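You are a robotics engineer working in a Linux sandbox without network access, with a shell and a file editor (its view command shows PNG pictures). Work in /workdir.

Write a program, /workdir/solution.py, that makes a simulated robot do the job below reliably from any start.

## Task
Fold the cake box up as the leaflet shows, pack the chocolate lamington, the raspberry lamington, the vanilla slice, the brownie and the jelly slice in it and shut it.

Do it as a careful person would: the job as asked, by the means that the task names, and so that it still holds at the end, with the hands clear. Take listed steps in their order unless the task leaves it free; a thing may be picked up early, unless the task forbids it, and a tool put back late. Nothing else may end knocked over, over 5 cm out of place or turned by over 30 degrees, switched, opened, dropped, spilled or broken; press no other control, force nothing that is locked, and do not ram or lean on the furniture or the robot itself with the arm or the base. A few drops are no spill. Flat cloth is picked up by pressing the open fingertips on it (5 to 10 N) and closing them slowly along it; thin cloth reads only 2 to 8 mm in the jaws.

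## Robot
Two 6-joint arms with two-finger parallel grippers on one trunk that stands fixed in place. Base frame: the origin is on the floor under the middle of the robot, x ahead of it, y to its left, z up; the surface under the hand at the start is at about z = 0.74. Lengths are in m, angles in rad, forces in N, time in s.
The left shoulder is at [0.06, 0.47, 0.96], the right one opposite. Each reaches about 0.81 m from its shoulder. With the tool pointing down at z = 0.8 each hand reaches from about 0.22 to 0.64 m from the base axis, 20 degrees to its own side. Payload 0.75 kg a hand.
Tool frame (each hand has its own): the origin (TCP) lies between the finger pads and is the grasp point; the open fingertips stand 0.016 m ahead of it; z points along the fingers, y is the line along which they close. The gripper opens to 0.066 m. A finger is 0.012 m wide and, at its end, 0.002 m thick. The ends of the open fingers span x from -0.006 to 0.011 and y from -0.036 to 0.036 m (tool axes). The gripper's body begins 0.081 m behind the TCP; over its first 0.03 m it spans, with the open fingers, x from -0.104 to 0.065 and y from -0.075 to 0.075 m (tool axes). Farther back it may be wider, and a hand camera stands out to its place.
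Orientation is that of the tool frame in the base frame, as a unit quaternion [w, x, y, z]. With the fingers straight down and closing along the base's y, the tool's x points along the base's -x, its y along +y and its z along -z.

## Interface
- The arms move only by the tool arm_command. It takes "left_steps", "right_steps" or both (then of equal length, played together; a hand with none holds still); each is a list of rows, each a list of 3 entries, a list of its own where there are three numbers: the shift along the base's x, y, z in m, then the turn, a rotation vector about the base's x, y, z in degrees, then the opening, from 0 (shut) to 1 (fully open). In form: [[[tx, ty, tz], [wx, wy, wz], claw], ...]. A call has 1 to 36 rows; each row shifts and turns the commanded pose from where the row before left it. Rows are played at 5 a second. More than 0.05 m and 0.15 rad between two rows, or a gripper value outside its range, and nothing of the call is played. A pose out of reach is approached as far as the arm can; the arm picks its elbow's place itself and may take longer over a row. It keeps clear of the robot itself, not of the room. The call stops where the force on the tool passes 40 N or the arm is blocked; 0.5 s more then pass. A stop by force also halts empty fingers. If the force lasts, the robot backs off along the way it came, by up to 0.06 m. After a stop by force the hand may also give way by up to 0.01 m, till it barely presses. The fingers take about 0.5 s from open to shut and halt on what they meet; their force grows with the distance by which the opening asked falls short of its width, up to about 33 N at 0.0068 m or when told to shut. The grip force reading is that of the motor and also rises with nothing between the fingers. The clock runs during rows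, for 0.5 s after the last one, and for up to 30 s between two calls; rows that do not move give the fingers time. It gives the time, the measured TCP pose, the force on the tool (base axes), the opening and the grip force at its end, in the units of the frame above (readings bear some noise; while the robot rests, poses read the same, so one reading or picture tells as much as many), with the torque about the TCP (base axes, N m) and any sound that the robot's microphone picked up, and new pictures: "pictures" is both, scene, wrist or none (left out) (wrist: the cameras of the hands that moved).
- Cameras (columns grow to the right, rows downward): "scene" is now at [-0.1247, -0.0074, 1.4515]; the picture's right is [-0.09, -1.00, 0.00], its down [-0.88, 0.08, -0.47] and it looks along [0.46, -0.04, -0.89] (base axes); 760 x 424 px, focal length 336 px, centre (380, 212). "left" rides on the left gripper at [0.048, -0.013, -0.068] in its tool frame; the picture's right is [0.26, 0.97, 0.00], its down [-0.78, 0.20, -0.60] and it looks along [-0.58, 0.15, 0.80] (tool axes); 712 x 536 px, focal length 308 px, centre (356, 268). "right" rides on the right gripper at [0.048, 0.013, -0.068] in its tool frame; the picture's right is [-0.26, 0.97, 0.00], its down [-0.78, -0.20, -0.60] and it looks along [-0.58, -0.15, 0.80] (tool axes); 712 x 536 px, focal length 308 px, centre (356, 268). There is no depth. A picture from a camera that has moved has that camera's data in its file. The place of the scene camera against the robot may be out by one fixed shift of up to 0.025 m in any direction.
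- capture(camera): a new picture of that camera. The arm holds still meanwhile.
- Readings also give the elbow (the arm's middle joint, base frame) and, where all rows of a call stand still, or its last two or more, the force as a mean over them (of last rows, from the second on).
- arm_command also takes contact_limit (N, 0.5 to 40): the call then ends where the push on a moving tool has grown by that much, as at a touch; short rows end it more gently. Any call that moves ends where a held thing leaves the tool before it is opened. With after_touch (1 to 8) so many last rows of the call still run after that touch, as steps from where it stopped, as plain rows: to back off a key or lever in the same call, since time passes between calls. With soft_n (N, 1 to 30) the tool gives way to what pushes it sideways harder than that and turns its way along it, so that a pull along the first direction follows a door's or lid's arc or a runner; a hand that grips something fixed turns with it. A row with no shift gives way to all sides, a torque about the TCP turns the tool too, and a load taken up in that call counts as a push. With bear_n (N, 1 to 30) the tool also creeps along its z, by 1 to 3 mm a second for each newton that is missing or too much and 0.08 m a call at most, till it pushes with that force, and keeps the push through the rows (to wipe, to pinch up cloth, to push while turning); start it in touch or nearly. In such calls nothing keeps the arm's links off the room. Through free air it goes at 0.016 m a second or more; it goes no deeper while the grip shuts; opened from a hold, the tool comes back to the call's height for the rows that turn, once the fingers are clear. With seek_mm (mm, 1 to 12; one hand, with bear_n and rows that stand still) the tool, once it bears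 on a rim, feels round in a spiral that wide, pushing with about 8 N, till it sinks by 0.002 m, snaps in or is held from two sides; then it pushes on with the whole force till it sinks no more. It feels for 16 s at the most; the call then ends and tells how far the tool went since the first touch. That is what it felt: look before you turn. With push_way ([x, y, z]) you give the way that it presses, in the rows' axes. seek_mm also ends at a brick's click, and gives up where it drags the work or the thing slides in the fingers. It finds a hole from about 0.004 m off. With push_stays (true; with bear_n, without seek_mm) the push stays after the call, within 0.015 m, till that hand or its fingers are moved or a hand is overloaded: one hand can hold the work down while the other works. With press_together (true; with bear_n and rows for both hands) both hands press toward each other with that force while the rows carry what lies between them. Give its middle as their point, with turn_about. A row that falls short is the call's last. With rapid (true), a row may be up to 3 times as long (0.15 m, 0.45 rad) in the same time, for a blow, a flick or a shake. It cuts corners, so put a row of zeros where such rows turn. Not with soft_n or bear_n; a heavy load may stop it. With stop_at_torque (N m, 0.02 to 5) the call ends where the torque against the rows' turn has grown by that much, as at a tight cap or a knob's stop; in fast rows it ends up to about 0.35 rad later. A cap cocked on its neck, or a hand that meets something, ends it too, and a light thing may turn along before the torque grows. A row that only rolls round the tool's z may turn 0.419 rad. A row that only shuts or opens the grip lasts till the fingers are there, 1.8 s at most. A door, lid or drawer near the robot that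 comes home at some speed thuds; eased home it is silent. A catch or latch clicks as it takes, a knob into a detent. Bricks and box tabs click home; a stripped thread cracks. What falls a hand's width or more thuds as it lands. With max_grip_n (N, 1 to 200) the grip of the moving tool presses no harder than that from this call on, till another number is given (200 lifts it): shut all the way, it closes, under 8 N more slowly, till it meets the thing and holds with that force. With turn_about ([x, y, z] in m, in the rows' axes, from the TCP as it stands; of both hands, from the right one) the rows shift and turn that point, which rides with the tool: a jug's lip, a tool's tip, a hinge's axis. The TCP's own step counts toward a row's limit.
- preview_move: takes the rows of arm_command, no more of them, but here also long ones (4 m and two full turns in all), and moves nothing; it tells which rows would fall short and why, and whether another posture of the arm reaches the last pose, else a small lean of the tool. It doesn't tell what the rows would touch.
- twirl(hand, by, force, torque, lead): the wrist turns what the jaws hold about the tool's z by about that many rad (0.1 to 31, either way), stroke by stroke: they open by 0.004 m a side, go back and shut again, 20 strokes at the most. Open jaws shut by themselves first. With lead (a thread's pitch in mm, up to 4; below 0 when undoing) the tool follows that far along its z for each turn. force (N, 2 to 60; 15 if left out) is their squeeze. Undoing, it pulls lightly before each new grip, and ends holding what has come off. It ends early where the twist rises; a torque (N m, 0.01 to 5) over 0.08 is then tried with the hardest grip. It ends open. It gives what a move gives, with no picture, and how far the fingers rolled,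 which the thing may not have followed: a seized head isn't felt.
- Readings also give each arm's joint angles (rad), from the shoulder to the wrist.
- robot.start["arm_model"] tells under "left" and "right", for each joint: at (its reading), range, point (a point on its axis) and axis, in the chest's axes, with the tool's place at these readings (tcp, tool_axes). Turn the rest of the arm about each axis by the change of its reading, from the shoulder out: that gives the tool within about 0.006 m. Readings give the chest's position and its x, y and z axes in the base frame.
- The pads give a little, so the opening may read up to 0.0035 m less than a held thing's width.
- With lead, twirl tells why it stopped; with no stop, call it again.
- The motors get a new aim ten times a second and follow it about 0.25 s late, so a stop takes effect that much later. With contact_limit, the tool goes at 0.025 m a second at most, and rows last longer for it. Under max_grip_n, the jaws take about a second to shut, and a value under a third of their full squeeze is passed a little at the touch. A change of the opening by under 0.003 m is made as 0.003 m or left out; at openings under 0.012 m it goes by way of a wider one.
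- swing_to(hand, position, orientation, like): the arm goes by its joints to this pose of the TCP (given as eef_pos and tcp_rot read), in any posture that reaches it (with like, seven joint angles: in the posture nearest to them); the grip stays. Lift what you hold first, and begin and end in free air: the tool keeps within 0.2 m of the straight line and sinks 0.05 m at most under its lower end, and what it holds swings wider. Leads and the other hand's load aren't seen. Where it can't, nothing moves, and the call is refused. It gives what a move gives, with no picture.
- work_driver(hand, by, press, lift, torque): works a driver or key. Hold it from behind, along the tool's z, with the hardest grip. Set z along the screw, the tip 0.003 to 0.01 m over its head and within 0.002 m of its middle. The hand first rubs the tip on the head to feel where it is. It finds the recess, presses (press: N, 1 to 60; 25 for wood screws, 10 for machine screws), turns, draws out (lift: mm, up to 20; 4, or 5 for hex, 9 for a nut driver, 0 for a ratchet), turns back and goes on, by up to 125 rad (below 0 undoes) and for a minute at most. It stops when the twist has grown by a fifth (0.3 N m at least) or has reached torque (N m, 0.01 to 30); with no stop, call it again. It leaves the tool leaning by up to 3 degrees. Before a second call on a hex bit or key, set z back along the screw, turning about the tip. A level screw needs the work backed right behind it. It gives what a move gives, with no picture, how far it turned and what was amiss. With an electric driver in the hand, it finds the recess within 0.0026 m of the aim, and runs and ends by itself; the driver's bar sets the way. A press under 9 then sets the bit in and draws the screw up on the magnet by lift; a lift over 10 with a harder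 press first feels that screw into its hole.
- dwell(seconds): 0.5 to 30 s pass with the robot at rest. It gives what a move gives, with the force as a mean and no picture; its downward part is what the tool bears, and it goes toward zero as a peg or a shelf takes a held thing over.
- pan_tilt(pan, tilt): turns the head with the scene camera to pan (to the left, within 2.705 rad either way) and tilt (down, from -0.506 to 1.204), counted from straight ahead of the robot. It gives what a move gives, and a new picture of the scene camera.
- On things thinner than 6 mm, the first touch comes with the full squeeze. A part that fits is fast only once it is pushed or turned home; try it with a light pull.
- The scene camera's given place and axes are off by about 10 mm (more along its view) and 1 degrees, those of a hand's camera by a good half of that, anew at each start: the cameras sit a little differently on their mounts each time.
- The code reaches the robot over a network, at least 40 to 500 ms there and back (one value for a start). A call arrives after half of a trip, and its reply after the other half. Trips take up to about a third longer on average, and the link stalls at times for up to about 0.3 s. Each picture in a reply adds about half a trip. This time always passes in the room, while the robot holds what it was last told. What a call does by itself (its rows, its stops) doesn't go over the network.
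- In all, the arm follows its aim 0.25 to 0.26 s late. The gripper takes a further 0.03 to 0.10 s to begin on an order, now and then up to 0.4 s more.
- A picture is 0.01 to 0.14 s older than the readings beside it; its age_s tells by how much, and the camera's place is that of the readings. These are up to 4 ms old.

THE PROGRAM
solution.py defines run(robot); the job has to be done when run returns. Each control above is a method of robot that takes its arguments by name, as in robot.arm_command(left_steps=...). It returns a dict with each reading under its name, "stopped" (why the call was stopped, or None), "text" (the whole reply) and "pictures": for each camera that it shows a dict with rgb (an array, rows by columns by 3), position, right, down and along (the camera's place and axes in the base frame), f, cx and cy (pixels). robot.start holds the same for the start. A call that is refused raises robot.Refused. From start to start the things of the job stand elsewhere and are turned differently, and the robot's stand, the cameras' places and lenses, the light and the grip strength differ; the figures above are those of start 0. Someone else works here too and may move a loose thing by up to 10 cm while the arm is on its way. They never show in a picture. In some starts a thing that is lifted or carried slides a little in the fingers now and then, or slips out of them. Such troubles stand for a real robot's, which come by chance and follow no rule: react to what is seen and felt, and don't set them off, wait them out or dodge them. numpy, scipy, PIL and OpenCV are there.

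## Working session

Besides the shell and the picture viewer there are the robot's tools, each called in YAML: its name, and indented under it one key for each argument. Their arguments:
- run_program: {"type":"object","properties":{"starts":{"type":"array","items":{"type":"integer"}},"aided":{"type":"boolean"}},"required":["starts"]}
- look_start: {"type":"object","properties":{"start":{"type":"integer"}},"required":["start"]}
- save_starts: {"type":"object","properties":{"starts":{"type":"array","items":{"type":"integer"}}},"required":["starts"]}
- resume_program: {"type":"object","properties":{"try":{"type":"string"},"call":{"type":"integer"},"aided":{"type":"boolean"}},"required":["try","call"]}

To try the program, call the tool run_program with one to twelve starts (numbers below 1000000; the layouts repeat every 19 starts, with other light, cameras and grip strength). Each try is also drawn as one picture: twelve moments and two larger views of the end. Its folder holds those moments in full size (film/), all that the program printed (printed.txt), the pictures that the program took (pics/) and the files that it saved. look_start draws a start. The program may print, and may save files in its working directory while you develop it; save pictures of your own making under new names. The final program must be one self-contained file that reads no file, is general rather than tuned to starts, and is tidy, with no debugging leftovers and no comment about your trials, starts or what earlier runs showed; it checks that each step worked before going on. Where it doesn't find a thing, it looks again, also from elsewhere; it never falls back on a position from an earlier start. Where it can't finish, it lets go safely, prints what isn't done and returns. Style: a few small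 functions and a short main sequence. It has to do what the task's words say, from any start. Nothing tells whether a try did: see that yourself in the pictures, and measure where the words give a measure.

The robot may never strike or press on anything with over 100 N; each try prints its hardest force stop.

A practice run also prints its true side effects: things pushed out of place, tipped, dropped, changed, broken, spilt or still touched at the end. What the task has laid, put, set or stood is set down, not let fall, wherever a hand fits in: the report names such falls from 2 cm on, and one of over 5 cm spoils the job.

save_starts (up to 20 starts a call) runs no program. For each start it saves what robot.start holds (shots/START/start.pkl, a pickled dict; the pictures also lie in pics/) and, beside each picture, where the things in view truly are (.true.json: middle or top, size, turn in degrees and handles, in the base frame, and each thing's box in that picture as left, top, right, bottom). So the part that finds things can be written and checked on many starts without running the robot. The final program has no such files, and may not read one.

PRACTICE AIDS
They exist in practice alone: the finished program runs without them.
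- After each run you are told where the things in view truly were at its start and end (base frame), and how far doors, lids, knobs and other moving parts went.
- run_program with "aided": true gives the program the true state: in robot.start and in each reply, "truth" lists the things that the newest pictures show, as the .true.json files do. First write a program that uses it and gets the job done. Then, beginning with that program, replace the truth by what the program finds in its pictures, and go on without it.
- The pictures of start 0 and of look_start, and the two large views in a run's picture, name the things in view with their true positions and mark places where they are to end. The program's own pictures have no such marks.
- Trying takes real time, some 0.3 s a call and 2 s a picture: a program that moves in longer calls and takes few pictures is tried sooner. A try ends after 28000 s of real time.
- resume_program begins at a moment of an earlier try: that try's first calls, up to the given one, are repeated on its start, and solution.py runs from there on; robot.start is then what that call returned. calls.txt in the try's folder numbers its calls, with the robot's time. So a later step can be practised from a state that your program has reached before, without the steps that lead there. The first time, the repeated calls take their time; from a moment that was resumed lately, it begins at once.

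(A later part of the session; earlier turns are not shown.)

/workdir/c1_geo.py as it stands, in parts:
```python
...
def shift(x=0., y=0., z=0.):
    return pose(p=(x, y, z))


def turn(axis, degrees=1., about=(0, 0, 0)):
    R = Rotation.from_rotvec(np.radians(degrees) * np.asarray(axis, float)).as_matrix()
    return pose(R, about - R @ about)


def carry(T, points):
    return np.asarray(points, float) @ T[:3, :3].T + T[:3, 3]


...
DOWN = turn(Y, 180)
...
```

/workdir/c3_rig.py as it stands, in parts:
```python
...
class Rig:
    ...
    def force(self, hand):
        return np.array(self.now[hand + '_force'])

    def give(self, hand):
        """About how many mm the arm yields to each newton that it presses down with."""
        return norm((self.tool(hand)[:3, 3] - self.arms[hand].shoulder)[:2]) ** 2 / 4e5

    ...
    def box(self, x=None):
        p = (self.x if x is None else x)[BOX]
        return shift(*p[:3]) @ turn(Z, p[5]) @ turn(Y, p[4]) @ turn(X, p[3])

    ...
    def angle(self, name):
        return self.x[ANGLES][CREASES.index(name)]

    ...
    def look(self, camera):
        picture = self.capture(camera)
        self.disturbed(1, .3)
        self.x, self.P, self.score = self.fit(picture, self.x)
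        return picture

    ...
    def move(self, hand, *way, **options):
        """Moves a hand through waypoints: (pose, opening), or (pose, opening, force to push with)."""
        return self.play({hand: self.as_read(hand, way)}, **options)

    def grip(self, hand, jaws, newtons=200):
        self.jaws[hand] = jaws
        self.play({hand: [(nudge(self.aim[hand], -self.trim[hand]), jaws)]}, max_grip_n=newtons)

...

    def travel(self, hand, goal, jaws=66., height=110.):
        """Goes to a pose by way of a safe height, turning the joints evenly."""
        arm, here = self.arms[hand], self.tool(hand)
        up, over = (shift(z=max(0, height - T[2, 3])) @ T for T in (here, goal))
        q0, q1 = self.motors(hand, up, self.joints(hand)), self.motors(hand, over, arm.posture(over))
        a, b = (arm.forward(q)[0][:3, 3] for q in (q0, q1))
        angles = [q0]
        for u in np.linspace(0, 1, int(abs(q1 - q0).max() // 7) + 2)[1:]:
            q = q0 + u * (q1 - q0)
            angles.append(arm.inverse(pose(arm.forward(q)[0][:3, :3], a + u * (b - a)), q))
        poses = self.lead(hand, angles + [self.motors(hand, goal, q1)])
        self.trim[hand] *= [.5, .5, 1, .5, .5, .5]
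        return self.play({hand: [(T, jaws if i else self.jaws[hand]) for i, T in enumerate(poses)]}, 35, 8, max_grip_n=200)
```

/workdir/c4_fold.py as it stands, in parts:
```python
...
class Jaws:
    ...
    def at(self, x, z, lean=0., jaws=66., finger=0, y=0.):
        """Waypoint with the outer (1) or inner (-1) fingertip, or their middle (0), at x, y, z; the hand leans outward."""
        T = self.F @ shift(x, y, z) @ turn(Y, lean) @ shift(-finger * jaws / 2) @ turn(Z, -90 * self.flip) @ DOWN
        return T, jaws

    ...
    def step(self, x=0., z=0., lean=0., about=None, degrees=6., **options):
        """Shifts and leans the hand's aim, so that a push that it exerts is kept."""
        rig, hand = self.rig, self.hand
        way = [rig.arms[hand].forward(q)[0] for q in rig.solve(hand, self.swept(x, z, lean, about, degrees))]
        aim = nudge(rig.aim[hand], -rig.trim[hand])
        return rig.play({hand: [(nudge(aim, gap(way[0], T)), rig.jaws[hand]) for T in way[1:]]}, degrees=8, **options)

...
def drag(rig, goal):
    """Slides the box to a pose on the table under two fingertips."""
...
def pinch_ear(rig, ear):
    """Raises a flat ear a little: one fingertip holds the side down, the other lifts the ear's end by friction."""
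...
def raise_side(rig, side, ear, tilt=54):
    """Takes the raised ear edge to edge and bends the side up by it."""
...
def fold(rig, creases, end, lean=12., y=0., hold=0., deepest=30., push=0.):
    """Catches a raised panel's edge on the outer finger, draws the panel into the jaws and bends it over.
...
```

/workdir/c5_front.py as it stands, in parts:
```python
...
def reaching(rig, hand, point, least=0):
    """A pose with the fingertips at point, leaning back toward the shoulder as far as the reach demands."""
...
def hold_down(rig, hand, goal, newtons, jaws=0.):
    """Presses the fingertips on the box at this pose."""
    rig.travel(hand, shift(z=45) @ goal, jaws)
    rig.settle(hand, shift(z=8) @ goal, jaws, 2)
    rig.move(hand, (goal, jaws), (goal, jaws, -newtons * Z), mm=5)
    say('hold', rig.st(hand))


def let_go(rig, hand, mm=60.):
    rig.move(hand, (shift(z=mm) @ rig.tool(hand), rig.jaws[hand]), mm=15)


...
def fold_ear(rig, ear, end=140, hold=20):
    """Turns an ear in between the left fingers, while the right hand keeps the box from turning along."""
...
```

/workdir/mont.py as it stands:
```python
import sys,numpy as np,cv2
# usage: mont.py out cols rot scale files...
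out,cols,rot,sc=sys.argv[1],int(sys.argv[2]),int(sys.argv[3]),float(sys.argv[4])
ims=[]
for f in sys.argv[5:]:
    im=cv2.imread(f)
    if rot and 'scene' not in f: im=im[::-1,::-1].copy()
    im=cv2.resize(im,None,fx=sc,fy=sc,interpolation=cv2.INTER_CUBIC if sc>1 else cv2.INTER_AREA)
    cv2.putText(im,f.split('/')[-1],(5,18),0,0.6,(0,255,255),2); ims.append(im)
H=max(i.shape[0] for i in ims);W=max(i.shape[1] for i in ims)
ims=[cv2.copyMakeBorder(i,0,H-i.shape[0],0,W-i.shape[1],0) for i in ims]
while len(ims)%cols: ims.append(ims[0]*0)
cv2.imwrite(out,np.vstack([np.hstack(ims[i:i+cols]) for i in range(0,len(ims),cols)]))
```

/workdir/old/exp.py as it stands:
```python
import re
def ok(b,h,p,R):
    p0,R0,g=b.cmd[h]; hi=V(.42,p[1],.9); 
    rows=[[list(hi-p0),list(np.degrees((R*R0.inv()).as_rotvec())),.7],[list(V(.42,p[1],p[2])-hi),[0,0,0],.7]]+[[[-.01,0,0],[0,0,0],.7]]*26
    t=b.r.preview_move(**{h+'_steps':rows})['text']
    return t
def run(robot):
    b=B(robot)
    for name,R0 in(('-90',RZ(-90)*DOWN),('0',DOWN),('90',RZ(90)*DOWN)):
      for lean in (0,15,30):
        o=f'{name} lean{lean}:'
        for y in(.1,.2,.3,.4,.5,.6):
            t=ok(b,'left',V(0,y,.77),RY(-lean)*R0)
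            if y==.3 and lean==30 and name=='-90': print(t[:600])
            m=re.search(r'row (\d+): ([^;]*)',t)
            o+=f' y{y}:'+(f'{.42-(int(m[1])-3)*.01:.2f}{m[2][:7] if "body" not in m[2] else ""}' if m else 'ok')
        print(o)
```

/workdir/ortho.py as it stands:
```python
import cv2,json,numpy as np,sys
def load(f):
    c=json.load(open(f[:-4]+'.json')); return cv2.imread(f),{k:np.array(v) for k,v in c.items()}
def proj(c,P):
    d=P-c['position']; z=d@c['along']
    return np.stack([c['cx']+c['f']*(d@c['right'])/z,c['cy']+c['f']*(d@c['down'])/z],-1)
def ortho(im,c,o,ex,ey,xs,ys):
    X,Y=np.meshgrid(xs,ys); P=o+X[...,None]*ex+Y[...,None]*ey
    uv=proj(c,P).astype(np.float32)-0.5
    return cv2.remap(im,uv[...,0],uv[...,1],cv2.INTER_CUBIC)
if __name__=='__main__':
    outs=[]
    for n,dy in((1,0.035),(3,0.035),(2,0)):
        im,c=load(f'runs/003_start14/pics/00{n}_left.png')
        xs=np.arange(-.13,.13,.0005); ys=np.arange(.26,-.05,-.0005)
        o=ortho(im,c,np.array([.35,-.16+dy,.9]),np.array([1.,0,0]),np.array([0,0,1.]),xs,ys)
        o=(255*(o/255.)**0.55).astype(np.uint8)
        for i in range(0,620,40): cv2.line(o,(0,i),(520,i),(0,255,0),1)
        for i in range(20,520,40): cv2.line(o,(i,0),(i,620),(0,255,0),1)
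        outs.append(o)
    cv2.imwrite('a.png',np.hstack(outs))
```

```bash
cd /workdir; cat c4_fold.py c5_front.py dev.py exp.py mk.py
```

```text
# ---------------------------------------------------------------- folding with one hand

class Jaws:
    """Poses of a hand that closes across a crease, in that crease's frame (x out along the flat panel, z up)."""

    def __init__(self, rig, frame, hand='left', camera_side=(-1, 1, 0)):
        self.rig, self.frame, self.hand = rig, frame, hand
        self.flip = np.sign(self.F[:3, 1] @ camera_side)

    @property
    def F(self):
        return self.frame()

    def at(self, x, z, lean=0., jaws=66., finger=0, y=0.):
        """Waypoint with the outer (1) or inner (-1) fingertip, or their middle (0), at x, y, z; the hand leans outward."""
        T = self.F @ shift(x, y, z) @ turn(Y, lean) @ shift(-finger * jaws / 2) @ turn(Z, -90 * self.flip) @ DOWN
        return T, jaws

    def tip(self, finger):
        return carry(inv(self.F) @ self.rig.tool(self.hand), finger * self.flip * self.rig.width(self.hand) / 2 * Y)

    def lean(self):
        z = (inv(self.F) @ self.rig.tool(self.hand))[:3, 2]
        return np.degrees(np.arctan2(-z[0], -z[2]))

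    def torque(self):
        return self.F[:3, 1] @ self.rig.now[self.hand + '_wrist_torque']

    def swept(self, x, z, lean, about, degrees):
        """The hand's poses, from where it is, as it shifts and leans about a point."""
        F, here = self.F, self.rig.tool(self.hand)
        about = self.tip(0) if about is None else np.asarray(about, float)
        return [F @ shift(x * u, 0, z * u) @ turn(Y, lean * u, about) @ inv(F) @ here
                for u in np.linspace(0, 1, int(abs(lean) / degrees - .01) + 2)]

    def step(self, x=0., z=0., lean=0., about=None, degrees=6., **options):
        """Shifts and leans the hand's aim, so that a push that it exerts is kept."""
        rig, hand = self.rig, self.hand
        way = [rig.arms[hand].forward(q)[0] for q in rig.solve(hand, self.swept(x, z, lean, about, degrees))]
        aim = nudge(rig.aim[hand], -rig.trim[hand])
        return rig.play({hand: [(nudge(aim, gap(way[0], T)), rig.jaws[hand]) for T in way[1:]]}, degrees=8, **options)

    def go(self, x=0., z=0., lean=0., about=None, degrees=6., **options):
        """Shifts and leans the hand from where it is."""
        jaws = self.rig.jaws[self.hand]
        return self.rig.move(self.hand, *[(T, jaws) for T in self.swept(x, z, lean, about, degrees)[1:]], degrees=8, **options)

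    def leave(self, mm=70.):
        """Draws the hand back along its fingers."""
        return self.go(mm * sin(self.lean()), mm * cos(self.lean()), mm=15)


def drag(rig, goal):
    """Slides the box to a pose on the table under two fingertips."""
    grasp, push = shift(0, 0, 3) @ DOWN, -15 * Z
    rig.travel('left', shift(z=60) @ rig.box() @ grasp)
    rig.look('left')
    rig.settle('left', shift(z=6) @ rig.box() @ grasp, 66, 2)
    here, d = rig.box() @ grasp, gap(rig.box(), goal)
    rig.move('left', (here, 66), (here, 66, push), mm=5)
    say(rig.st('left'))
    rub = .5 * push[2] * -np.r_[d[:2], 0] / (norm(d[:2]) + 10)
    rig.move('left', *[(nudge(here, u * d), 66, push + rub) for u in np.linspace(.1, 1, 10)])
    say(rig.st('left'))
    rig.disturbed(8, 3, rig.tool('left') @ inv(here))
    rig.move('left', (rig.tool('left'), 66), (shift(z=70) @ rig.tool('left'), 66))
    rig.look('left')
    say('drag', gap(goal, rig.box()))


def inward(rig, hand):
    """Which way along a crease the middle of the box lies."""
    return np.sign(carry(inv(hand.F), rig.box()[:3, 3])[1])


def pinch_ear(rig, ear):
    """Raises a flat ear a little: one fingertip holds the side down, the other lifts the ear's end by friction."""
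    hand = Jaws(rig, lambda: rig.hinge(ear))
    y = 4 * inward(rig, hand)
    rig.travel('left', *hand.at(64, 50, 5.5, finger=1, y=y))
    rig.look('left')
    rig.settle('left', *hand.at(62, 9, 5.5, finger=1, y=y))
    rig.look('left')
    rig.settle('left', *hand.at(60.5, 3.5, 5.5, finger=1, y=y))
    depth = 5 + 20 * rig.give('left')
    hand.step(z=-depth, mm=4)
    least = hand.torque()
    say('pinch', rig.st('left', hand.F, hand.flip), f'L{hand.lean():.1f} T{least:.2f}', end='')
    for n in range(12):
        hand.step(lean=-(1.5 if n == 0 else .5))
        least = min(least, hand.torque())
        if hand.torque() > least + .45:
            break
    say(' n', n, rig.st('left', hand.F, hand.flip), f'L{hand.lean():.1f} T{hand.torque():.2f}')
    rig.grip('left', 0, 8)
    say(rig.st('left', hand.F, hand.flip), end='')
    hand.step(lean=-34, about=hand.tip(-1), degrees=6)
    say(rig.st('left', hand.F, hand.flip), end='')
    rig.grip('left', 66)
    hand.go(z=50, lean=30)
    rig.disturbed()
    say('=>', rig.A())


def raise_side(rig, side, ear, tilt=54):
    """Takes the raised ear edge to edge and bends the side up by it."""
    hand = Jaws(rig, lambda: rig.hinge(side))
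    e = rig.angle(ear)
    y = (93 + 35 * cos(e)) * np.sign((inv(hand.F) @ rig.hinge(ear))[1, 3])
    z = max(3, 35 * sin(e) - 4)
    rig.travel('left', *hand.at(27, z + 40, y=y), height=50)
    rig.look('left')
    rig.settle('left', *hand.at(27, z + 16, y=y))
    rig.settle('left', *hand.at(27, z, y=y))
    say('edge', rig.st('left', hand.F), end='')
    rig.grip('left', 0, 25)
    say(rig.st('left', hand.F), end='')
    hand.go(z=4, lean=-tilt, about=(0, 0, 0))
    say(rig.st('left', hand.F), end='')
    rig.now.update(rig.robot.dwell(seconds=5))
    hand.go(z=3, lean=.5 * tilt, about=(0, 0, 0))
    say(rig.st('left', hand.F), end='')
    rig.grip('left', 58)
    hand.leave(50)
    rig.disturbed()
    say('=>', rig.A())


def fold(rig, creases, end, lean=12., y=0., hold=0., deepest=30., push=0.):
    """Catches a raised panel's edge on the outer finger, draws the panel into the jaws and bends it over.

    It hangs on one or more creases in a row, which share the bend.
    """
    hand, panel = Jaws(rig, lambda: rig.hinge(creases[0])), creases[-1]
    H, start = flat_hinge(panel), sum(rig.angle(name) for name in creases)
    length = carry(inv(H), [(*corner, 0) for corner in PANELS[panel][3]])[:, 0].max()

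    def edge(angle):
        frames = rig.bent({name: rig.angle(name) + (angle - start) / len(creases) for name in creases})
        return carry(inv(hand.F) @ frames[panel] @ H, (length, 0, -1.5))[::2]

    depth = min(deepest, (edge(start)[1] + 1) / cos(lean))

    def holding(angle, lean, jaws=None, out=0., back=0.):
        up, across, normal = (np.array([sin(a), cos(a)]) for a in (lean, lean + 90, -angle))
        tip = edge(angle) + (back - depth) * up + (out - .095 * depth) * across
        width = (3 + (edge(angle) - tip) @ normal) / sin(angle + lean)
        return hand.at(*tip, lean, jaws or width, 1, y)[0], jaws or 0, -push * Z * (angle > start + 5)

    def arc(a, b):
        return [holding(*(np.array(a) + u * np.subtract(b, a))) for u in np.linspace(0, 1, int(abs(b[0] - a[0]) // 7) + 2)[1:]]

    jaws = min(66, depth / np.tan(np.radians(start + lean)) + 26)
    rig.travel('left', *holding(start, lean, jaws, 8, depth + 25)[:2], height=50)
    rig.look('left')
    rig.settle('left', *holding(start, lean, jaws, 6, depth + 8)[:2])
    rig.settle('left', *holding(start, lean, jaws, 5, 2)[:2], tries=1)
    rig.settle('left', *holding(start, lean, jaws, 0, 0)[:2], tries=1)
    say(f'fold d{depth:.0f}', rig.st('left', hand.F, hand.flip), end='')
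    rig.move('left', holding(start, lean, jaws - 20), holding(start, lean), mm=3)
    say(rig.st('left', hand.F, hand.flip), end='')
    upright = (max(start + 1, 85 - lean), lean)
    rig.move('left', *arc((start, lean), upright), degrees=6)
    say(rig.st('left', hand.F, hand.flip), end='')
    over, rest = (end, 87 - end), max(start, len(creases) * set_after((end - 10) / len(creases)), 50)
    rig.move('left', *arc(upright, over), degrees=6)
    say(rig.st('left', hand.F, hand.flip), end='')
    if hold:
        rig.now.update(rig.robot.dwell(seconds=hold))
        rest += 10
    rest = min(rest, 87)
    rig.move('left', *arc(over, (rest, 87 - rest)), degrees=7)
    say(rig.st('left', hand.F, hand.flip), end='')
    rig.grip('left', 36)
    hand.leave(depth + 30)
    rig.disturbed()
    say('=>', rig.A())


# ---------------------------------------------------------------- folding with two hands

def reaching(rig, hand, point, least=0):
    """A pose with the fingertips at point, leaning back toward the shoulder as far as the reach demands."""
    way = heading(point - rig.arms[hand].shoulder)
    for lean in range(least, 61, 4):
        goal = shift(*point) @ turn(Z, way) @ turn(Y, -lean) @ DOWN
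        if rig.margin(hand, [goal]) > 4:
            break
    return goal


def hold_down(rig, hand, goal, newtons, jaws=0.):
    """Presses the fingertips on the box at this pose."""
    rig.travel(hand, shift(z=45) @ goal, jaws)
    rig.settle(hand, shift(z=8) @ goal, jaws, 2)
    rig.move(hand, (goal, jaws), (goal, jaws, -newtons * Z), mm=5)
    say('hold', rig.st(hand))


def let_go(rig, hand, mm=60.):
    rig.move(hand, (shift(z=mm) @ rig.tool(hand), rig.jaws[hand]), mm=15)


def ear_grasp(rig, ear, angles):
    """Upright hand poses that hold an ear from above at these angles, the way round that suits the wrist best."""
    def grasp(angle, half_turn):
        T = rig.hinge(ear) @ turn(Y, -angle)
        p = carry(T, (40, 0, 0))
        return shift(p[0], p[1], 30) @ turn(Z, heading(T[:3, 0]) + half_turn) @ DOWN

    return max(([grasp(a, half_turn) for a in angles] for half_turn in (0, 180)), key=lambda way: rig.margin('left', way))


def take(rig, goal, jaws=30., height=90.):
    """Comes down on an upright wall with the left hand and grips it."""
    rig.travel('left', shift(z=42) @ goal, jaws, height)
    rig.settle('left', shift(z=30) @ goal, jaws, 1.5)
    rig.move('left', (goal, jaws))
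    rig.grip('left', 0)


def fold_ear(rig, ear, end=140, hold=20):
    """Turns an ear in between the left fingers, while the right hand keeps the box from turning along."""
    angles = np.linspace(rig.angle(ear), end, 15)
    way = ear_grasp(rig, ear, angles)
    take(rig, way[0])
    say('ear', rig.st('left'), end='')
    rig.move('left', *[(T, 0) for T in way], degrees=10)
    say(rig.st('left'), end='')
    rig.now.update(rig.robot.dwell(seconds=hold))
    rig.move('left', *[(T, 0) for a, T in zip(angles[::-1], way[::-1]) if a > 85], degrees=10)
    say(rig.st('left'), end='')
    rig.grip('left', 30)
    rig.move('left', (shift(z=60) @ rig.tool('left'), 30))
    rig.disturbed()
    say('=>', rig.A())


def start_wall(rig, wall, ear, tilt=52, hold=20):
    """Gives a flat wall its first bend: holds the box by an ear and tips it over that wall's crease."""
    hand = Jaws(rig, lambda: rig.hinge(wall))
    take(rig, ear_grasp(rig, ear, [rig.angle(ear)])[0])
    say('tip', rig.st('left'), end='')
    hand.go(z=-4 * rig.give('left'), lean=tilt, about=(0, 0, 1.5))
    say(rig.st('left'), end='')
    rig.now.update(rig.robot.dwell(seconds=hold))
    hand.go(z=2, lean=-hand.lean(), about=(0, 0, 1.5))
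    say(rig.st('left'), end='')
    rig.grip('left', 30)
    rig.move('left', (shift(z=60) @ rig.tool('left'), 30))
    rig.disturbed()
    say('=>', rig.A())


ROLL = ('front wall', 'wall top', 'inner wall')


def on_roll(rig, x, along, wall, roll):
    """A point on the outside of the front, so far from the base's crease, with its creases at these angles."""
    frames = rig.bent(dict(zip(ROLL, (wall, roll, roll))))
    return carry(frames[ROLL[0 if along < 56 else 2]], (x, -96.5 - along, -1.5))


def roll_angles(rig):
    return rig.angle('front wall'), (rig.angle('wall top') + rig.angle('inner wall')) / 2


def sweep(rig, stages, push):
    """The right fingertips push the front through (place, wall angle, roll angle), while the left holds the base."""
    points, ahead = [on_roll(rig, -15, *stage) for stage in stages], rig.box()[:3, 1]
    R = reaching(rig, 'right', points[-1], least=32)[:3, :3]
    rig.travel('right', pose(R, points[0] - 45 * ahead + 25 * Z), 0, 90)
    rig.settle('right', pose(R, points[0] - 22 * ahead + 5 * Z), 0, 2)
    hold_down(rig, 'left', rig.box() @ shift(0, 50, 3) @ DOWN, 20, 66)
    way = [(pose(R, p), 0, u * (rig.box()[:3, :3] @ push)) for p, u in zip(points, np.linspace(0, 1, len(points)))]
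    rig.move('right', *way)
    say(rig.st('right'), end='')
    rig.now.update(rig.robot.dwell(seconds=30))
    rig.move('right', *[(nudge(T, np.r_[6 * Z - 6 * ahead, 0, 0, 0]), 0) for T, _, _ in way[-3::-2]])
    let_go(rig, 'left', 90)
    rig.travel('right', shift(-30, -120, 130) @ way[0][0], 0)
    rig.disturbed()
    say('=>', rig.A())


def raise_front(rig):
    wall, roll = roll_angles(rig)
    sweep(rig, np.r_[[(70, wall, roll)], np.linspace((52, wall + 15, roll), (40, 92, roll), 7)], (0, 7, 0))


def crease_roll(rig):
    wall, roll = roll_angles(rig)
    sweep(rig, np.linspace((88, wall, roll), (100, 88, 66), 11), (0, -1, -11))


def lock_front(rig):
    """One left fingertip rolls the inner wall down while the other backs the front wall; then they squeeze it home."""
    hand = Jaws(rig, lambda: rig.hinge('front wall'), camera_side=(-1, 0, 0))

    def rolling(wall, roll, up=0., push=0.):
        x, _, z = carry(inv(hand.F), on_roll(rig, 0, 98, wall, roll))
        slope = max(0, wall + 2 * roll - 180)
        lean = 14 * cos(slope)
        jaws = 66 if wall < 80 else min(66, (1.5 + 12 * cos(slope) ** 2 - x) / cos(lean))
        return *hand.at(x, z + up, lean, jaws, -1), push * (-Z + (.4 - slope / 90) * rig.box()[:3, 1])

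    start = roll_angles(rig)
    rig.travel('left', *rolling(*start, 40)[:2])
    rig.look('left')
    rig.settle('left', *rolling(*start, 12)[:2], tolerance=1.5)
    rig.move('left', *[rolling(*a, 0, 8 * u) for a, u in zip(np.linspace(start, (90, 50), 7), np.linspace(0, 1, 7))], mm=6)
    say('lock', rig.st('left'), end='')
    rig.move('left', *[rolling(90, a, 0, 8) for a in range(55, 71, 5)], mm=5)
    say(rig.st('left'), end='')
    rig.move('left', *[rolling(90, a, 0, 8) for a in range(75, 91, 5)], mm=5)
    say(rig.st('left'), end='')
    rig.grip('left', 0)
    say(rig.st('left'), end='')
    hand.step(z=-12 * rig.give('left'))
    say(rig.st('left'), end='')
    rig.grip('left', 36)
    hand.leave(70)
    rig.disturbed()
    say('=>', rig.A())

# ================================================================ development only
import pickle, base64, time
np.set_printoptions(precision=1, suppress=True, linewidth=200)
SHORT = dict(zip(CREASES, 'RS LS RFE LFE RBE LBE FW WT IW BW LID FL RW LW'.split()))
KEEP = ('x', 'P', 'aim', 'trim', 'going', 'jaws', 'mount')


class Spy:
    def __init__(s, robot, n0, T):
        s.r, s.n, s.T, s.start, s.Refused, s.log, s.rig = robot, n0, T, robot.start, robot.Refused, {}, None
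        s.take(robot.start)

    def take(s, r):
        for t in r.get('truth', []): s.T[t['name']] = t

    def __getattr__(s, name):
        def call(**k):
            if s.rig: s.rig.snap()
            r = getattr(s.r, name)(**k); s.n += 1; s.take(r)
            for l in r['text'].split('\n'):
                if l.strip() and not l.startswith(('taken', 'time_s', 'left_', 'right_', 'chest', 'head pan', 'left joints allow', 'right joints allow', 'stops so far', 'picture')):
                    print(f'  [{s.n}] ' + l.replace('hand out of reach, approached as far as the arm can', 'OOR')[:120])
            return r
        return call


class Dev(Rig):
    def __init__(s, robot, pin=True):
        st = pickle.loads(base64.b64decode(RESUME)) if RESUME else None
        spy = Spy(robot, st['n'] if st else 0, st['T'] if st else {})
        s.pin, s.looks, s.score = pin, [], 0
        if st:
            spy.start = {**st['now'], **robot.start, 'arm_model': st['now']['arm_model'], 'chest position': st['now']['chest position']}
        super().__init__(spy); spy.rig = s; s.spy = spy
        if st: s.__dict__.update(st['state'])

    def snap(s):
        extra = {k: v for k, v in s.__dict__.items() if k in KEEP or k in getattr(Rig, 'MORE', ())}
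        now = {k: v for k, v in s.now.items() if k not in ('pictures', 'truth', 'text')}
        now.update({k: s.spy.start[k] for k in ('arm_model', 'chest position')})
        s.spy.log[s.spy.n] = pickle.dumps(dict(n=s.spy.n, T=s.spy.T, now=now, state=extra))

    def play(s, *a, **k):
        s.snap(); keep = s.spy.rig; s.spy.rig = None
        try: return super().play(*a, **k)
        finally: s.spy.rig = keep

    def truth(s):
        T = s.spy.T; b = T['cake box']
        return np.r_[1000 * (np.array(b['centre']) - [0, 0, .7415]), b['yaw']], np.array([T.get('cake box ' + c, {'now': 0})['now'] for c in CREASES])

    def A(s):
        return ' '.join(f'{SHORT[c]}={a:.0f}' for c, a in zip(CREASES, s.truth()[1]) if abs(a) > 1.5)

    def st(s, hand, F=None, k=0):
        F = s.box() if F is None else F; p = carry(inv(F) @ s.tool(hand), [0, k * s.width(hand) / 2, 0]); f = F[:3, :3].T @ s.force(hand)
        b = s.truth()[0]; d = carry(inv(s.box()), b[:3])
        return (f' [{s.spy.n}]({p[0]:.0f},{p[1]:.0f},{p[2]:.0f} w{s.width(hand):.0f} g{s.squeeze(hand):.0f} F{f[0]:.0f},{f[1]:.0f},{f[2]:.0f}'
                f' b{d[0]:.0f},{d[1]:.0f},{b[2]:.0f} y{b[3] - s.x[BOX][5]:.0f} {s.A()})')

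    def capture(s, camera):
        p = super().capture(camera)
        s.looks.append(dict(n=s.spy.n, camera=camera, x=s.x.copy(), P=s.P.copy(), mount=dict(s.mount), now={k: v for k, v in s.now.items() if k not in ('text', 'truth')}, T=dict(s.spy.T)))
        s.looks[-1]['now']['pictures'] = {camera: s.now['pictures'][camera]}
        return p

    def use_truth(s):
        b, a = s.truth()
        for i, v, sp in zip((0, 1, 5), b[[0, 1, 3]], (6, 6, 2)): s.forget(BOX.start + i, v, sp)
        for c, v in zip(CREASES, a): s.expect(c, v, .5)

    def look(s, camera, *a, **k):
        if not s.pin:
            p = super().look(camera, *a, **k)
        else:
            p = s.capture(camera)
            b, a = s.truth(); s.disturbed(1, .3)
            if abs(b[:2] - s.x[BOX][:2]).max() > 25 or abs(b[3] - s.x[BOX][5]) > 8: s.use_truth()
            for c, v in zip(CREASES, a): s.expect(c, v, .5)
            s.x, s.P, s.score = s.fit(p, s.x)
        im = np.ascontiguousarray(np.clip(p.rgb[..., ::-1], 0, 255).astype(np.uint8)); cam = s.camera(p)
        for name, T in s.frames().items():
            O = np.array(PANELS[name][3], float); O = carry(T, np.c_[O, np.zeros(len(O))])
            for a_, b_ in zip(O, np.roll(O, -1, 0)):
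                uv, z = p.project(cam, np.linspace(a_, b_, 12)); uv = uv[z > 15]
                if len(uv) > 1: cv2.polylines(im, [np.round(uv * 16).astype(np.int32)], False, (255, 0, 255), 1, cv2.LINE_AA, shift=4)
        cv2.imwrite(f'see_{s.spy.n:03d}_{camera}.jpg', im)
        return p

    def done(s):
        s.snap(); pickle.dump(s.spy.log, open('states.pkl', 'wb')); pickle.dump((s.spy.start['arm_model'], s.looks), open('looks.pkl', 'wb'))


def run(robot):
    rig = Dev(robot)
    try: trial(rig)
    except Failed as e: print('FAILED', e)
    finally: rig.done()



LEVEL = 1
def say(*a, level=1, **k):
    if level <= LEVEL: print(*a, **k)

def trial(rig):
    drag(rig,shift(420,320))
    pinch_ear(rig,'left front ear'); rig.look('left')
    if rig.angle('left front ear')<4: return
    raise_side(rig,'left side','left front ear'); rig.look('left')
    if rig.angle('left side')<10: return
    fold(rig,'left side',53,rig.angle('left side'),144,hold=30); rig.look('left')
    drag(rig,shift(400,330))
    rig.travel('left',rig.box()@shift(0,40,130)@DOWN)
    p=carry(rig.box(),(0,-185,3)); rig.travel('right',reaching(rig,'right',p+80*Z)); rig.look('right')
    hold_down(rig,'right',reaching(rig,'right',carry(rig.box(),(0,-185,3))),15)
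    fold_ear(rig,'right front ear'); rig.grip('left',66); rig.look('left')
    fold_ear(rig,'left front ear'); rig.grip('left',66); rig.look('left')
    let_go(rig,'right'); rig.look('scene')
# usage: mk.py [run call]   builds solution.py for experiments (optionally with the state of an earlier try)
import sys,glob,pickle,base64
st=''
if len(sys.argv)>2:
    d=glob.glob(f'runs/{int(sys.argv[1]):03d}_*')[0]; st=base64.b64encode(pickle.load(open(d+'/states.pkl','rb'))[int(sys.argv[2])]).decode(); print(d)
s=''.join(open(f).read() for f in sorted(glob.glob('c[0-9]_*.py')))
open('solution.py','w').write(s+f'\nRESUME={st!r}\n'+open('dev.py').read()+open('exp.py').read())
import solution
```

View /workdir/start0/pics/000_scene.png

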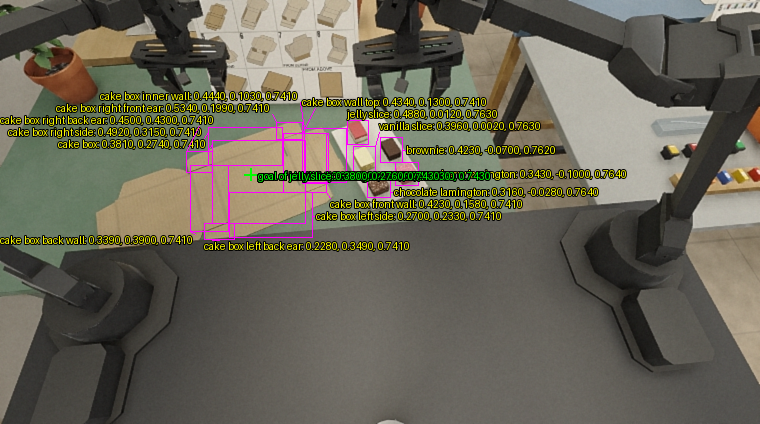

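```bash
cd /workdir; cat runs/037*/printed.txt | cut -c1-900; echo; cat runs/036*/printed.txt | cut -c1-1200; cat last.sh; ls runs/037*
```

```text
 [69](0,1,2 w66 g0 F-7,3,17 b-1,1,-1 y1 RS=82 RFE=-2)
 [71](64,-0,3 w65 g0 F-10,-1,17 b63,0,-1 y5 RS=82 RFE=-2)
drag [ 0.7 -1.8  0.  -0.   0.   3.7]
pinch  [84](64,6,1 w66 g0 F-0,-0,3 b1,2,0 y-1 RS=82 RFE=-2) L4.7 T0.18 n 8  [93](64,6,2 w66 g1 F1,2,6 b1,2,0 y-1 RS=82 RFE=-2) L-0.4 T0.49
 [94](30,6,1 w0 g0 F2,1,0 b1,-2,0 y0 RS=82 RFE=-2) [95](33,8,4 w0 g0 F1,-1,1 b1,-3,0 y0 RS=82 RFE=-2)=> RS=82 RFE=-2

[ 5.3 -2.  -0.5  0.1 -0.2 -0.1][-0.3 -0.1  1.   0.1 -0.2 -0.1][-0.3 -0.1  1.   0.1 -0.2 -0.1]
 [7](1,0,3 w66 g0 F-6,1,20 b-1,1,-1 y0 )
 [8](-69,-26,3 w66 g0 F6,-1,4 b-63,-22,-1 y-3 )
drag [ 9.5 -0.4  0.   0.   0.  -0. ]
[ 1.5 -3.   4.3 -0.2 -0.1  0.1][-0.6 -0.7  1.4 -0.1 -0.2  0.1][ 0.2 -1.4  0.7 -0.1 -0.2  0. ][ 1.2  0.   0.1 -0.1 -0.2  0.3]
[ 1.6  1.4 -2.3  0.2  0.3 -0.2][-0.2  0.5  0.5  0.   0.1 -0.3][-0.2  0.5  0.5  0.   0.1 -0.3]
pinch  [20](60,-4,-2 w64 g0 F-10,-15,24 b0,5,0 y0 ) L5.6 T-0.53 n 4  [25](62,-1,-1 w66 g1 F-1,-5,19 b0,4,0 y0 ) L2.2 T0.87
 [26](60,1,-1 w63 g7 F-3,-6,17 b1,3,0 y0 ) [27](50,3,33 w56 g9 F0,1,15 b3,1,0 y1 RFE=35)=> RFE=12
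[ 3.2 -1.6  0.5 -0.1 -2.   0.1][ 1.  -1.6  3.4 -0.2 -0.5 -0.2][-0.1 -0.7  0.8 -0.  -0.1 -0.2][-0.5  0.3 -0.2  0.1  0.1 -0. ]
[-0.2  0.8 -4.9  0.3  0.4  0.1][ 0.1  1.1 -0.2  0.1  0.2  0.2][-1.1  0.6  1.  -0.1  0.1 -0. ][-0.4 -0.   0.8 -0.1 -0.2  0.1]
edge  [40](27,-127,3 w66 g0 F5,-3,-3 b-2,4,0 y0 RFE=12) [41](26,-126,2 w46 g22 F6,-5,1 b-2,4,0 y0 RFE=12) [42](16,-126,27 w46 g23 F0,-2,4 b-1,5,2 y0 RS=53 RFE=12) [44](27,-126,21 w46 g23 F-3,5,1 b6,9,4 y-2 RS=27 RFE=10)=> RS=27 RFE=10
[ 0.6 -1.4 -3.7  0.3 -1.  -0.3][ 0.7  0.4  0.8 -0.  -0.3  0.2][ 0.6 -0.1  1.6 -0.2 -0.2 -0.3][ 0.   0.4  1.1 -0.1  0.1  0.1]
[-0.5  1.  -1.   0.4  0.6  0.2][ 0.5  0.9  0.   0.2 -0.1  0. ]
[-0.7 -0.4 -0.2 -0.  -0.1  0. ][-0.7 -0.4 -0.2 -0.  -0.1  0. ]
fold d24  [56](41,0,-0 w56 g0 F7,-3,-2 b-2,5,0 y0 RS=27 RFE=10) [57](35,-1,9 w21 g32 F-10,3,19 b-5,4,-1 y0 RS=35 RFE=10) [58](10,1,28 w2 g32 F9,-3,-1 b0,6,0 y0 RS=76 RFE=10) [59](-20,1,22 w2 g33 F1,-2,5 b-2,8,0 y0 RS=138 RBE=-3) [61](6,1,30 w2 g33 F-5,2,0 b-1,8,0 y0 RS=82 RFE=-2)=> RS=82 RFE=-2
#!/bin/bash
# last.sh cam from to cols scale : montage of the newest run's pictures
P=$(ls -d runs/* | sort | tail -1)/pics
python3 mont.py a.png ${4:-2} 1 ${5:-1} $(ls $P/*$1*.png | sed -n "$2,$3p")
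calls.txt
film
film.png
looks.pkl
pics
printed.txt
see_066_left.jpg
see_073_left.jpg
see_075_left.jpg
see_079_left.jpg
see_098_left.jpg
solution.py
states.pkl
```

```bash
cd /workdir; python3 - <<'E'
s=open('c3_rig.py').read()
s=s.replace('''    def travel(self''','''    def press(self, hand, goal, jaws, newtons):
        """Presses the fingertips down at this pose till the arm bears about this force."""
        asked = newtons
        for _ in range(4):
            self.move(hand, (goal, jaws, -asked * Z), mm=5)
            missing = newtons - self.force(hand)[2]
            if missing < 3:
                break
            asked += min(missing, 10)
        return asked

    def travel(self''')
open('c3_rig.py','w').write(s)
s=open('c4_fold.py').read()
s=s.replace('''    depth = 5 + 20 * rig.give('left')
    hand.step(z=-depth, mm=4)
''','''    rig.press('left', *hand.at(60.5, 0, 5.5, finger=1, y=y), 22)
''')
open('c4_fold.py','w').write(s)
E
cat > exp.py <<'E'

LEVEL = 1
def say(*a, level=1, **k):
    if level <= LEVEL: print(*a, **k)

def trial(rig):
    drag(rig,shift(420,320))
    pinch_ear(rig,'left front ear'); rig.look('left')
    if rig.angle('left front ear')<4: return
    raise_side(rig,'left side','left front ear'); rig.look('left')
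    if rig.angle('left side')<10: return
    fold(rig,('left side',),144,hold=30); rig.look('left')
    drag(rig,shift(400,310)@turn(Z,-12))
    for ear,x in (('right front ear',-50),('left front ear',50)):
        rig.travel('left',rig.box()@shift(0,40,130)@DOWN)
        p=carry(rig.box(),(x,-182,3)); rig.travel('right',reaching(rig,'right',p+80*Z,22)); rig.look('right')
        hold_down(rig,'right',reaching(rig,'right',carry(rig.box(),(x,-182,3)),22),15)
        fold_ear(rig,ear); rig.grip('left',66); rig.look('left')
        let_go(rig,'right')
    rig.travel('right',shift(330,-100,200)@DOWN); rig.look('scene')
E
python3 mk.py 36 64
```

```text
runs/036_start10
```

resume_program:
  try: "036_start10"
  call: 64
  aided: true

```text
start 10: the program crashed; ended at 300 s after 77 calls; force stops 0; side effects: slice box inner is still touched; slice box right front ear is still touched; picture: runs/038_start10/film.png
truly, at the start (base frame, m): cake box middle [0.409, 0.338, 0.741], turned 4.0 degrees; chocolate lamington middle [0.464, -0.157, 0.764], turned 58.0 degrees; cake box inside top [0.409, 0.34, 0.743], turned 4.0 degrees; raspberry lamington middle [0.505, -0.091, 0.764], turned 58.0 degrees; vanilla slice middle [0.392, -0.112, 0.763], turned 58.0 degrees; brownie middle [0.432, -0.047, 0.762], turned 58.0 degrees; jelly slice middle [0.327, -0.046, 0.763], turned 58.0 degrees; cake box front wall middle [0.418, 0.215, 0.741], turned to -0.0 degrees (shut 90.0, open 0.0); cake box wall top middle [0.42, 0.185, 0.741], turned to -0.0 degrees (shut 90.0, open 0.0); cake box left front ear middle [0.3, 0.207, 0.741], turned to -0.0 degrees (shut 90.0, open 0.0); cake box inner wall middle [0.423, 0.156, 0.741], turned to -0.0 degrees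 (shut 90.0, open 0.0); cake box left side middle [0.291, 0.329, 0.741], turned to 0.0 degrees (shut 90.0, open 0.0); cake box right front ear middle [0.536, 0.225, 0.741], turned to -0.0 degrees (shut 90.0, open 0.0); cake box right side middle [0.526, 0.347, 0.741], turned to 0.0 degrees (shut 90.0, open 0.0); cake board middle [0.412, -0.08, 0.745], turned 58.0 degrees; cake box back wall middle [0.399, 0.461, 0.741], turned to -0.0 degrees (shut 90.0, open 0.0)
truly, at the end (base frame, m): cake box middle [0.395, 0.302, 0.742], turned -1.0 degrees; chocolate lamington middle [0.464, -0.157, 0.764], turned 58.0 degrees; cake box inside top [0.395, 0.304, 0.743], turned -1.0 degrees; raspberry lamington middle [0.505, -0.091, 0.764], turned 58.0 degrees; vanilla slice middle [0.392, -0.112, 0.763], turned 58.0 degrees; jelly slice middle [0.327, -0.046, 0.763], turned 58.0 degrees; cake box right front ear middle [0.487, 0.178, 0.768], turned to -3.0 degrees (shut 90.0, open 0.0); cake box inner wall middle [0.392, 0.119, 0.741], turned to 0.1 degrees (shut 90.0, open 0.0); cake box wall top middle [0.393, 0.149, 0.741], turned to -0.1 degrees (shut 90.0, open 0.0); cake box left front ear middle [0.296, 0.181, 0.768], turned to -5.4 degrees (shut 90.0, open 0.0); cake box front wall middle [0.393, 0.179, 0.742], turned to 0.2 degrees (shut 90.0, open 0.0); cake box right side middle [0.487, 0.3, 0.768], turned to 88.5 degrees (shut 90.0, open 0.0); cake box left side middle [0.301, 0.303, 0.768], turned to 84.4 degrees (shut 90.0, open 0.0); cake board middle [0.412, -0.08, 0.745], turned 58.0 degrees; leaflet middle [0.722, 0.198, 0.873], turned -86.0 degrees; cake box right back ear middle [0.49, 0.423, 0.769], turned to -1.0 degrees (shut 90.0, open 0.0)
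truly, parts that move: cake box front wall turns from 90 (shut) to 0 (open) degrees: -0 at the start, -0 to 0.9 on the way, 0.2 at the end; cake box wall top turns from 90 (shut) to 0 (open) degrees: -0 at the start, -0.1 to 1.2 on the way, -0.1 at the end; cake box left front ear turns from 90 (shut) to 0 (open) degrees: -0 at the start, -23.4 to 36.7 on the way, -5.4 at the end; cake box inner wall turns from 90 (shut) to 0 (open) degrees: -0 at the start, -0 to 1.4 on the way, 0.1 at the end; cake box left side turns from 90 (shut) to 0 (open) degrees: 0 at the start, -0.1 to 144.5 on the way, 84.4 at the end; cake box right front ear turns from 90 (shut) to 0 (open) degrees: -0 at the start, -3 to -0 on the way, -3 at the end; cake box right side turns from 90 (shut) to 0 (open) degrees: 0 at the start, 0 to 88.5 on the way, 88.5 at the end; cake box back wall turns from 90 (shut) to 0 (open) degrees: -0 at the start, -0.9 to -0 on the way, 0 at the end
127,3 w46 g23 F-1,1,4 b-1,3,0 y-0 RS=82 RFE=-2 LFE=14) [97](11,127,26 w46 g23 F5,-4,3 b0,3,0 y1 RS=82 LS=53 RFE=-2 LFE=14) [99](21,127,19 w46 g23 F-5,4,-4 b-2,4,2 y1 RS=82 LS=27 RFE=-2 LFE=13)=> RS=82 LS=26 RFE=-2 LFE=13
fold d24  [109](41,0,-1 w55 g0 F3,-2,2 b-2,3,0 y-0 RS=82 LS=26 RFE=-2 LFE=13) [110](27,2,9 w19 g33 F3,-5,21 b5,3,-1 y1 RS=81 LS=38 RFE=-2 LFE=13) [111](10,2,28 w2 g32 F1,-0,-4 b-5,1,1 y1 RS=81 LS=75 RFE=-2 LFE=13) [112](-21,2,19 w3 g33 F9,-3,10 b-1,1,-1 y1 RS=81 LS=140 RFE=-2 LFE=-4 LBE=-5) [114](6,-1,27 w2 g33 F-4,3,-4 b-4,3,0 y1 RS=81 LS=84 RFE=-2 LFE=-5 LBE=-10)=> RS=81 LS=84 RFE=-2 LFE=-5 LBE=-10
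 [122](0,-0,3 w66 g0 F-0,0,24 b-2,3,-1 y1 RS=81 LS=84 RFE=-2 LFE=-5 LBE=-10)
 [123](-27,-19,4 w66 g1 F6,4,13 b-22,-17,-1 y-2 RS=81 LS=84 RFE=-2 LFE=-5 LBE=-10)
drag [-3.7 -5.8 -0.  -0.   0.  11.5]
hold  [134](-53,-185,2 w0 g26 F5,11,16 b-1,-2,0 y-0 RS=81 LS=84 RFE=-2 LFE=-5 LBE=-10)
ear  [140](95,-133,31 w2 g32 F-4,2,6 b-1,-3,0 y-0 RS=88 LS=84 RFE=-3 LFE=-5 LBE=-10)Traceback (most recent call last):
  File "<frozen runpy>", line 203, in _run_module_as_main
  File "<frozen runpy>", line 88, in _run_code
  File "solution.py", line 1010, in run
    try: trial(rig)
         ~~~~~^^^^^
  File "solution.py", line 1036, in trial
    fold_ear(rig,ear); rig.grip('left',66); rig.look('left')
    ~~~~~~~~^^^^^^^^^
  File "solution.py", line 815, in fold_ear
    rig.move('left', *[(T, 0) for T in way], degrees=10)
    ~~~~~~~~^^^^^^^^^^^^^^^^^^^^^^^^^^^^^^^^^^^^^^^^^^^^
  File "solution.py", line 543, in move
    return self.play({hand: self.as_read(hand, way)}, **options)
           ~~~~~~~~~^^^^^^^^^^^^^^^^^^^^^^^^^^^^^^^^^^^^^^^^^^^^
  File "solution.py", line 959, in play
    try: return super().play(*a, **k)
                ~~~~~~~~~~~~^^^^^^^^^
  File "solution.py", line 506, in play
    self.now.update(self.robot.arm_command(**{h + '_steps': r[i:i + 36] for h, r in rows.items()}, **options))
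                    ~~~~~~~~~~~~~~~~~~~~~~^^^^^^^^^^^^^^^^^^^^^^^^^^^^^^^^^^^^^^^^^^^^^^^^^^^^^^^^^^^^^^^^^^^
  File "solution.py", line 933, in call
    r = getattr(s.r, name)(**k); s.n += 1; s.take(r)
           ~~~~~~~~~~~~^^
Refused: row 4 steps farther than a row can; nothing moved
```

```bash
cd /workdir; tail -32 runs/038*/calls.txt | cut -c1-150; head -c 1500 runs/038*/printed.txt; python3 maps.py; cat maps.py
```

```text
109 207.8 s arm_command
110 209.6 s arm_command
111 212.2 s arm_command
112 217.5 s arm_command
113 248.3 s dwell
114 251.2 s arm_command
115 252.5 s arm_command
116 254.2 s arm_command
117 254.5 s capture
118 258.9 s arm_command
119 259.2 s capture
120 261.1 s arm_command
121 262.1 s arm_command
122 264.2 s arm_command
123 267.4 s arm_command
124 270.5 s arm_command
125 270.8 s capture
126 272.9 s arm_command
127 276.4 s arm_command
128 276.7 s capture
129 279.1 s arm_command
130 280.6 s arm_command
131 281.9 s arm_command
132 283.2 s arm_command
133 284.3 s arm_command
134 288.1 s arm_command
135 292.7 s arm_command
136 293.8 s arm_command
137 295.2 s arm_command
138 296.3 s arm_command
139 298.1 s arm_command
140 299.4 s arm_command
 [69](0,1,2 w66 g0 F2,-2,23 b-1,2,-1 y0 RS=82 RFE=-2)
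 [70](70,5,3 w66 g0 F-15,2,28 b65,6,-1 y1 RS=82 RFE=-2)
drag [ 3.7  0.7 -0.  -0.   0.   0.5]
pinch  [81](58,3,-2 w64 g0 F-3,-1,30 b-0,4,0 y-0 RS=82 RFE=-2) L5.2 T-0.74 n 3  [85](58,3,-2 w65 g0 F-2,1,25 b-0,4,0 y-0 RS=82 RFE=-2) L2.3 T0.27
 [86](58,2,-2 w64 g9 F0,2,26 b-1,4,0 y-0 RS=82 RFE=-2) [87](48,3,34 w62 g5 F-4,-2,25 b-1,4,0 y-0 RS=82 RFE=-2 LFE=37)=> RS=82 RFE=-2 LFE=14
edge  [95](27,127,4 w66 g0 F-1,1,3 b-1,3,0 y-0 RS=82 RFE=-2 LFE=14) [96](27,127,3 w46 g23 F-1,1,4 b-1,3,0 y-0 RS=82 RFE=-2 LFE=14) [97](11,127,26 w46 g23 F5,-4,3 b0,3,0 y1 RS=82 LS=53 RFE=-2 LFE=14) [99](21,127,19 w46 g23 F-5,4,-4 b-2,4,2 y1 RS=82 LS=27 RFE=-2 LFE=13)=> RS=82 LS=26 RFE=-2 LFE=13
fold d24  [109](41,0,-1 w55 g0 F3,-2,2 b-2,3,0 y-0 RS=82 LS=26 RFE=-2 LFE=13) [110](27,2,9 w19 g33 F3,-5,21 b5,3,-1 y1 RS=81 LS=38 RFE=-2 LFE=13) [111](10,2,28 w2 g32 F1,-0,-4 b-5,1,1 y1 RS=81 LS=75 RFE=-2 LFE=13) [112](-21,2,19 w3 g33 F9,-3,10 b-1,1,-1 y1 RS=81 LS=140 RFE=-2 LFE=-4 LBE=-5) [114](6,-1,27 w2 g33 F-4,3,-4 b-4,3,0 y1 RS=81 LS=84 RFE=-2 LFE=-5 LBE=-10)=> RS=81 LS=84 RFE=-2 LFE=-5 LBE=-10
 [122](0,-0,3 w66 g0 F-0,0,24 b-2,3,-1 y1 RS=81 LS=84 RFE=-2 LFE=-5 LBE=-10)
 [123](-27,-19,4 w66 g1 F6,4,13 b-22,-17,-1 y-2 RS=81 LS=84 RFE=-2 LFE=-5 LBE=-10)
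drag [-3.7 -5.8 -0.  -0.   0.  11.5]
hold  [134](-53,-185,2 w0 g26 F5,11,16 b-1,-2,0 y-0 RS=81 LS=84 RFE=-2 LFE=-5 LBE=-10)
ear  [140](95,-133,31 w2 g32 F-4,2,6 b-1,-3,0 y-0 RS=88 LS=84 RFE=-3 LFE=-5 LBE=-1import cv2,json,numpy as np
from ortho import *
outs=[]
for n in range(19):
    im,c=load(f'shots/{n}/pics/000_scene.png')
    s=0.003
    ys=np.arange(.8,-.45,-s); xs=np.arange(.85,.13,-s)
    o=ortho(im,c,np.array([0,0,.74]),np.array([0,1.,0]),np.array([1.,0,0]),ys,xs)
    px=lambda x,y:(int((.8-y)/s),int((.85-x)/s))
    for r,col in((.6,(0,255,0)),(.74,(0,255,255))):
        cv2.circle(o,px(.06,-.47),int(r/s),col,1)
    cv2.circle(o,px(.06,.47),int(.6/s),(255,128,0),1)
    cv2.putText(o,str(n),(5,20),0,.7,(0,0,255),2)
    outs.append(o)
outs.append(o*0)
cv2.imwrite('a.png',np.vstack([np.hstack(outs[i:i+4]) for i in range(0,20,4)]))
```

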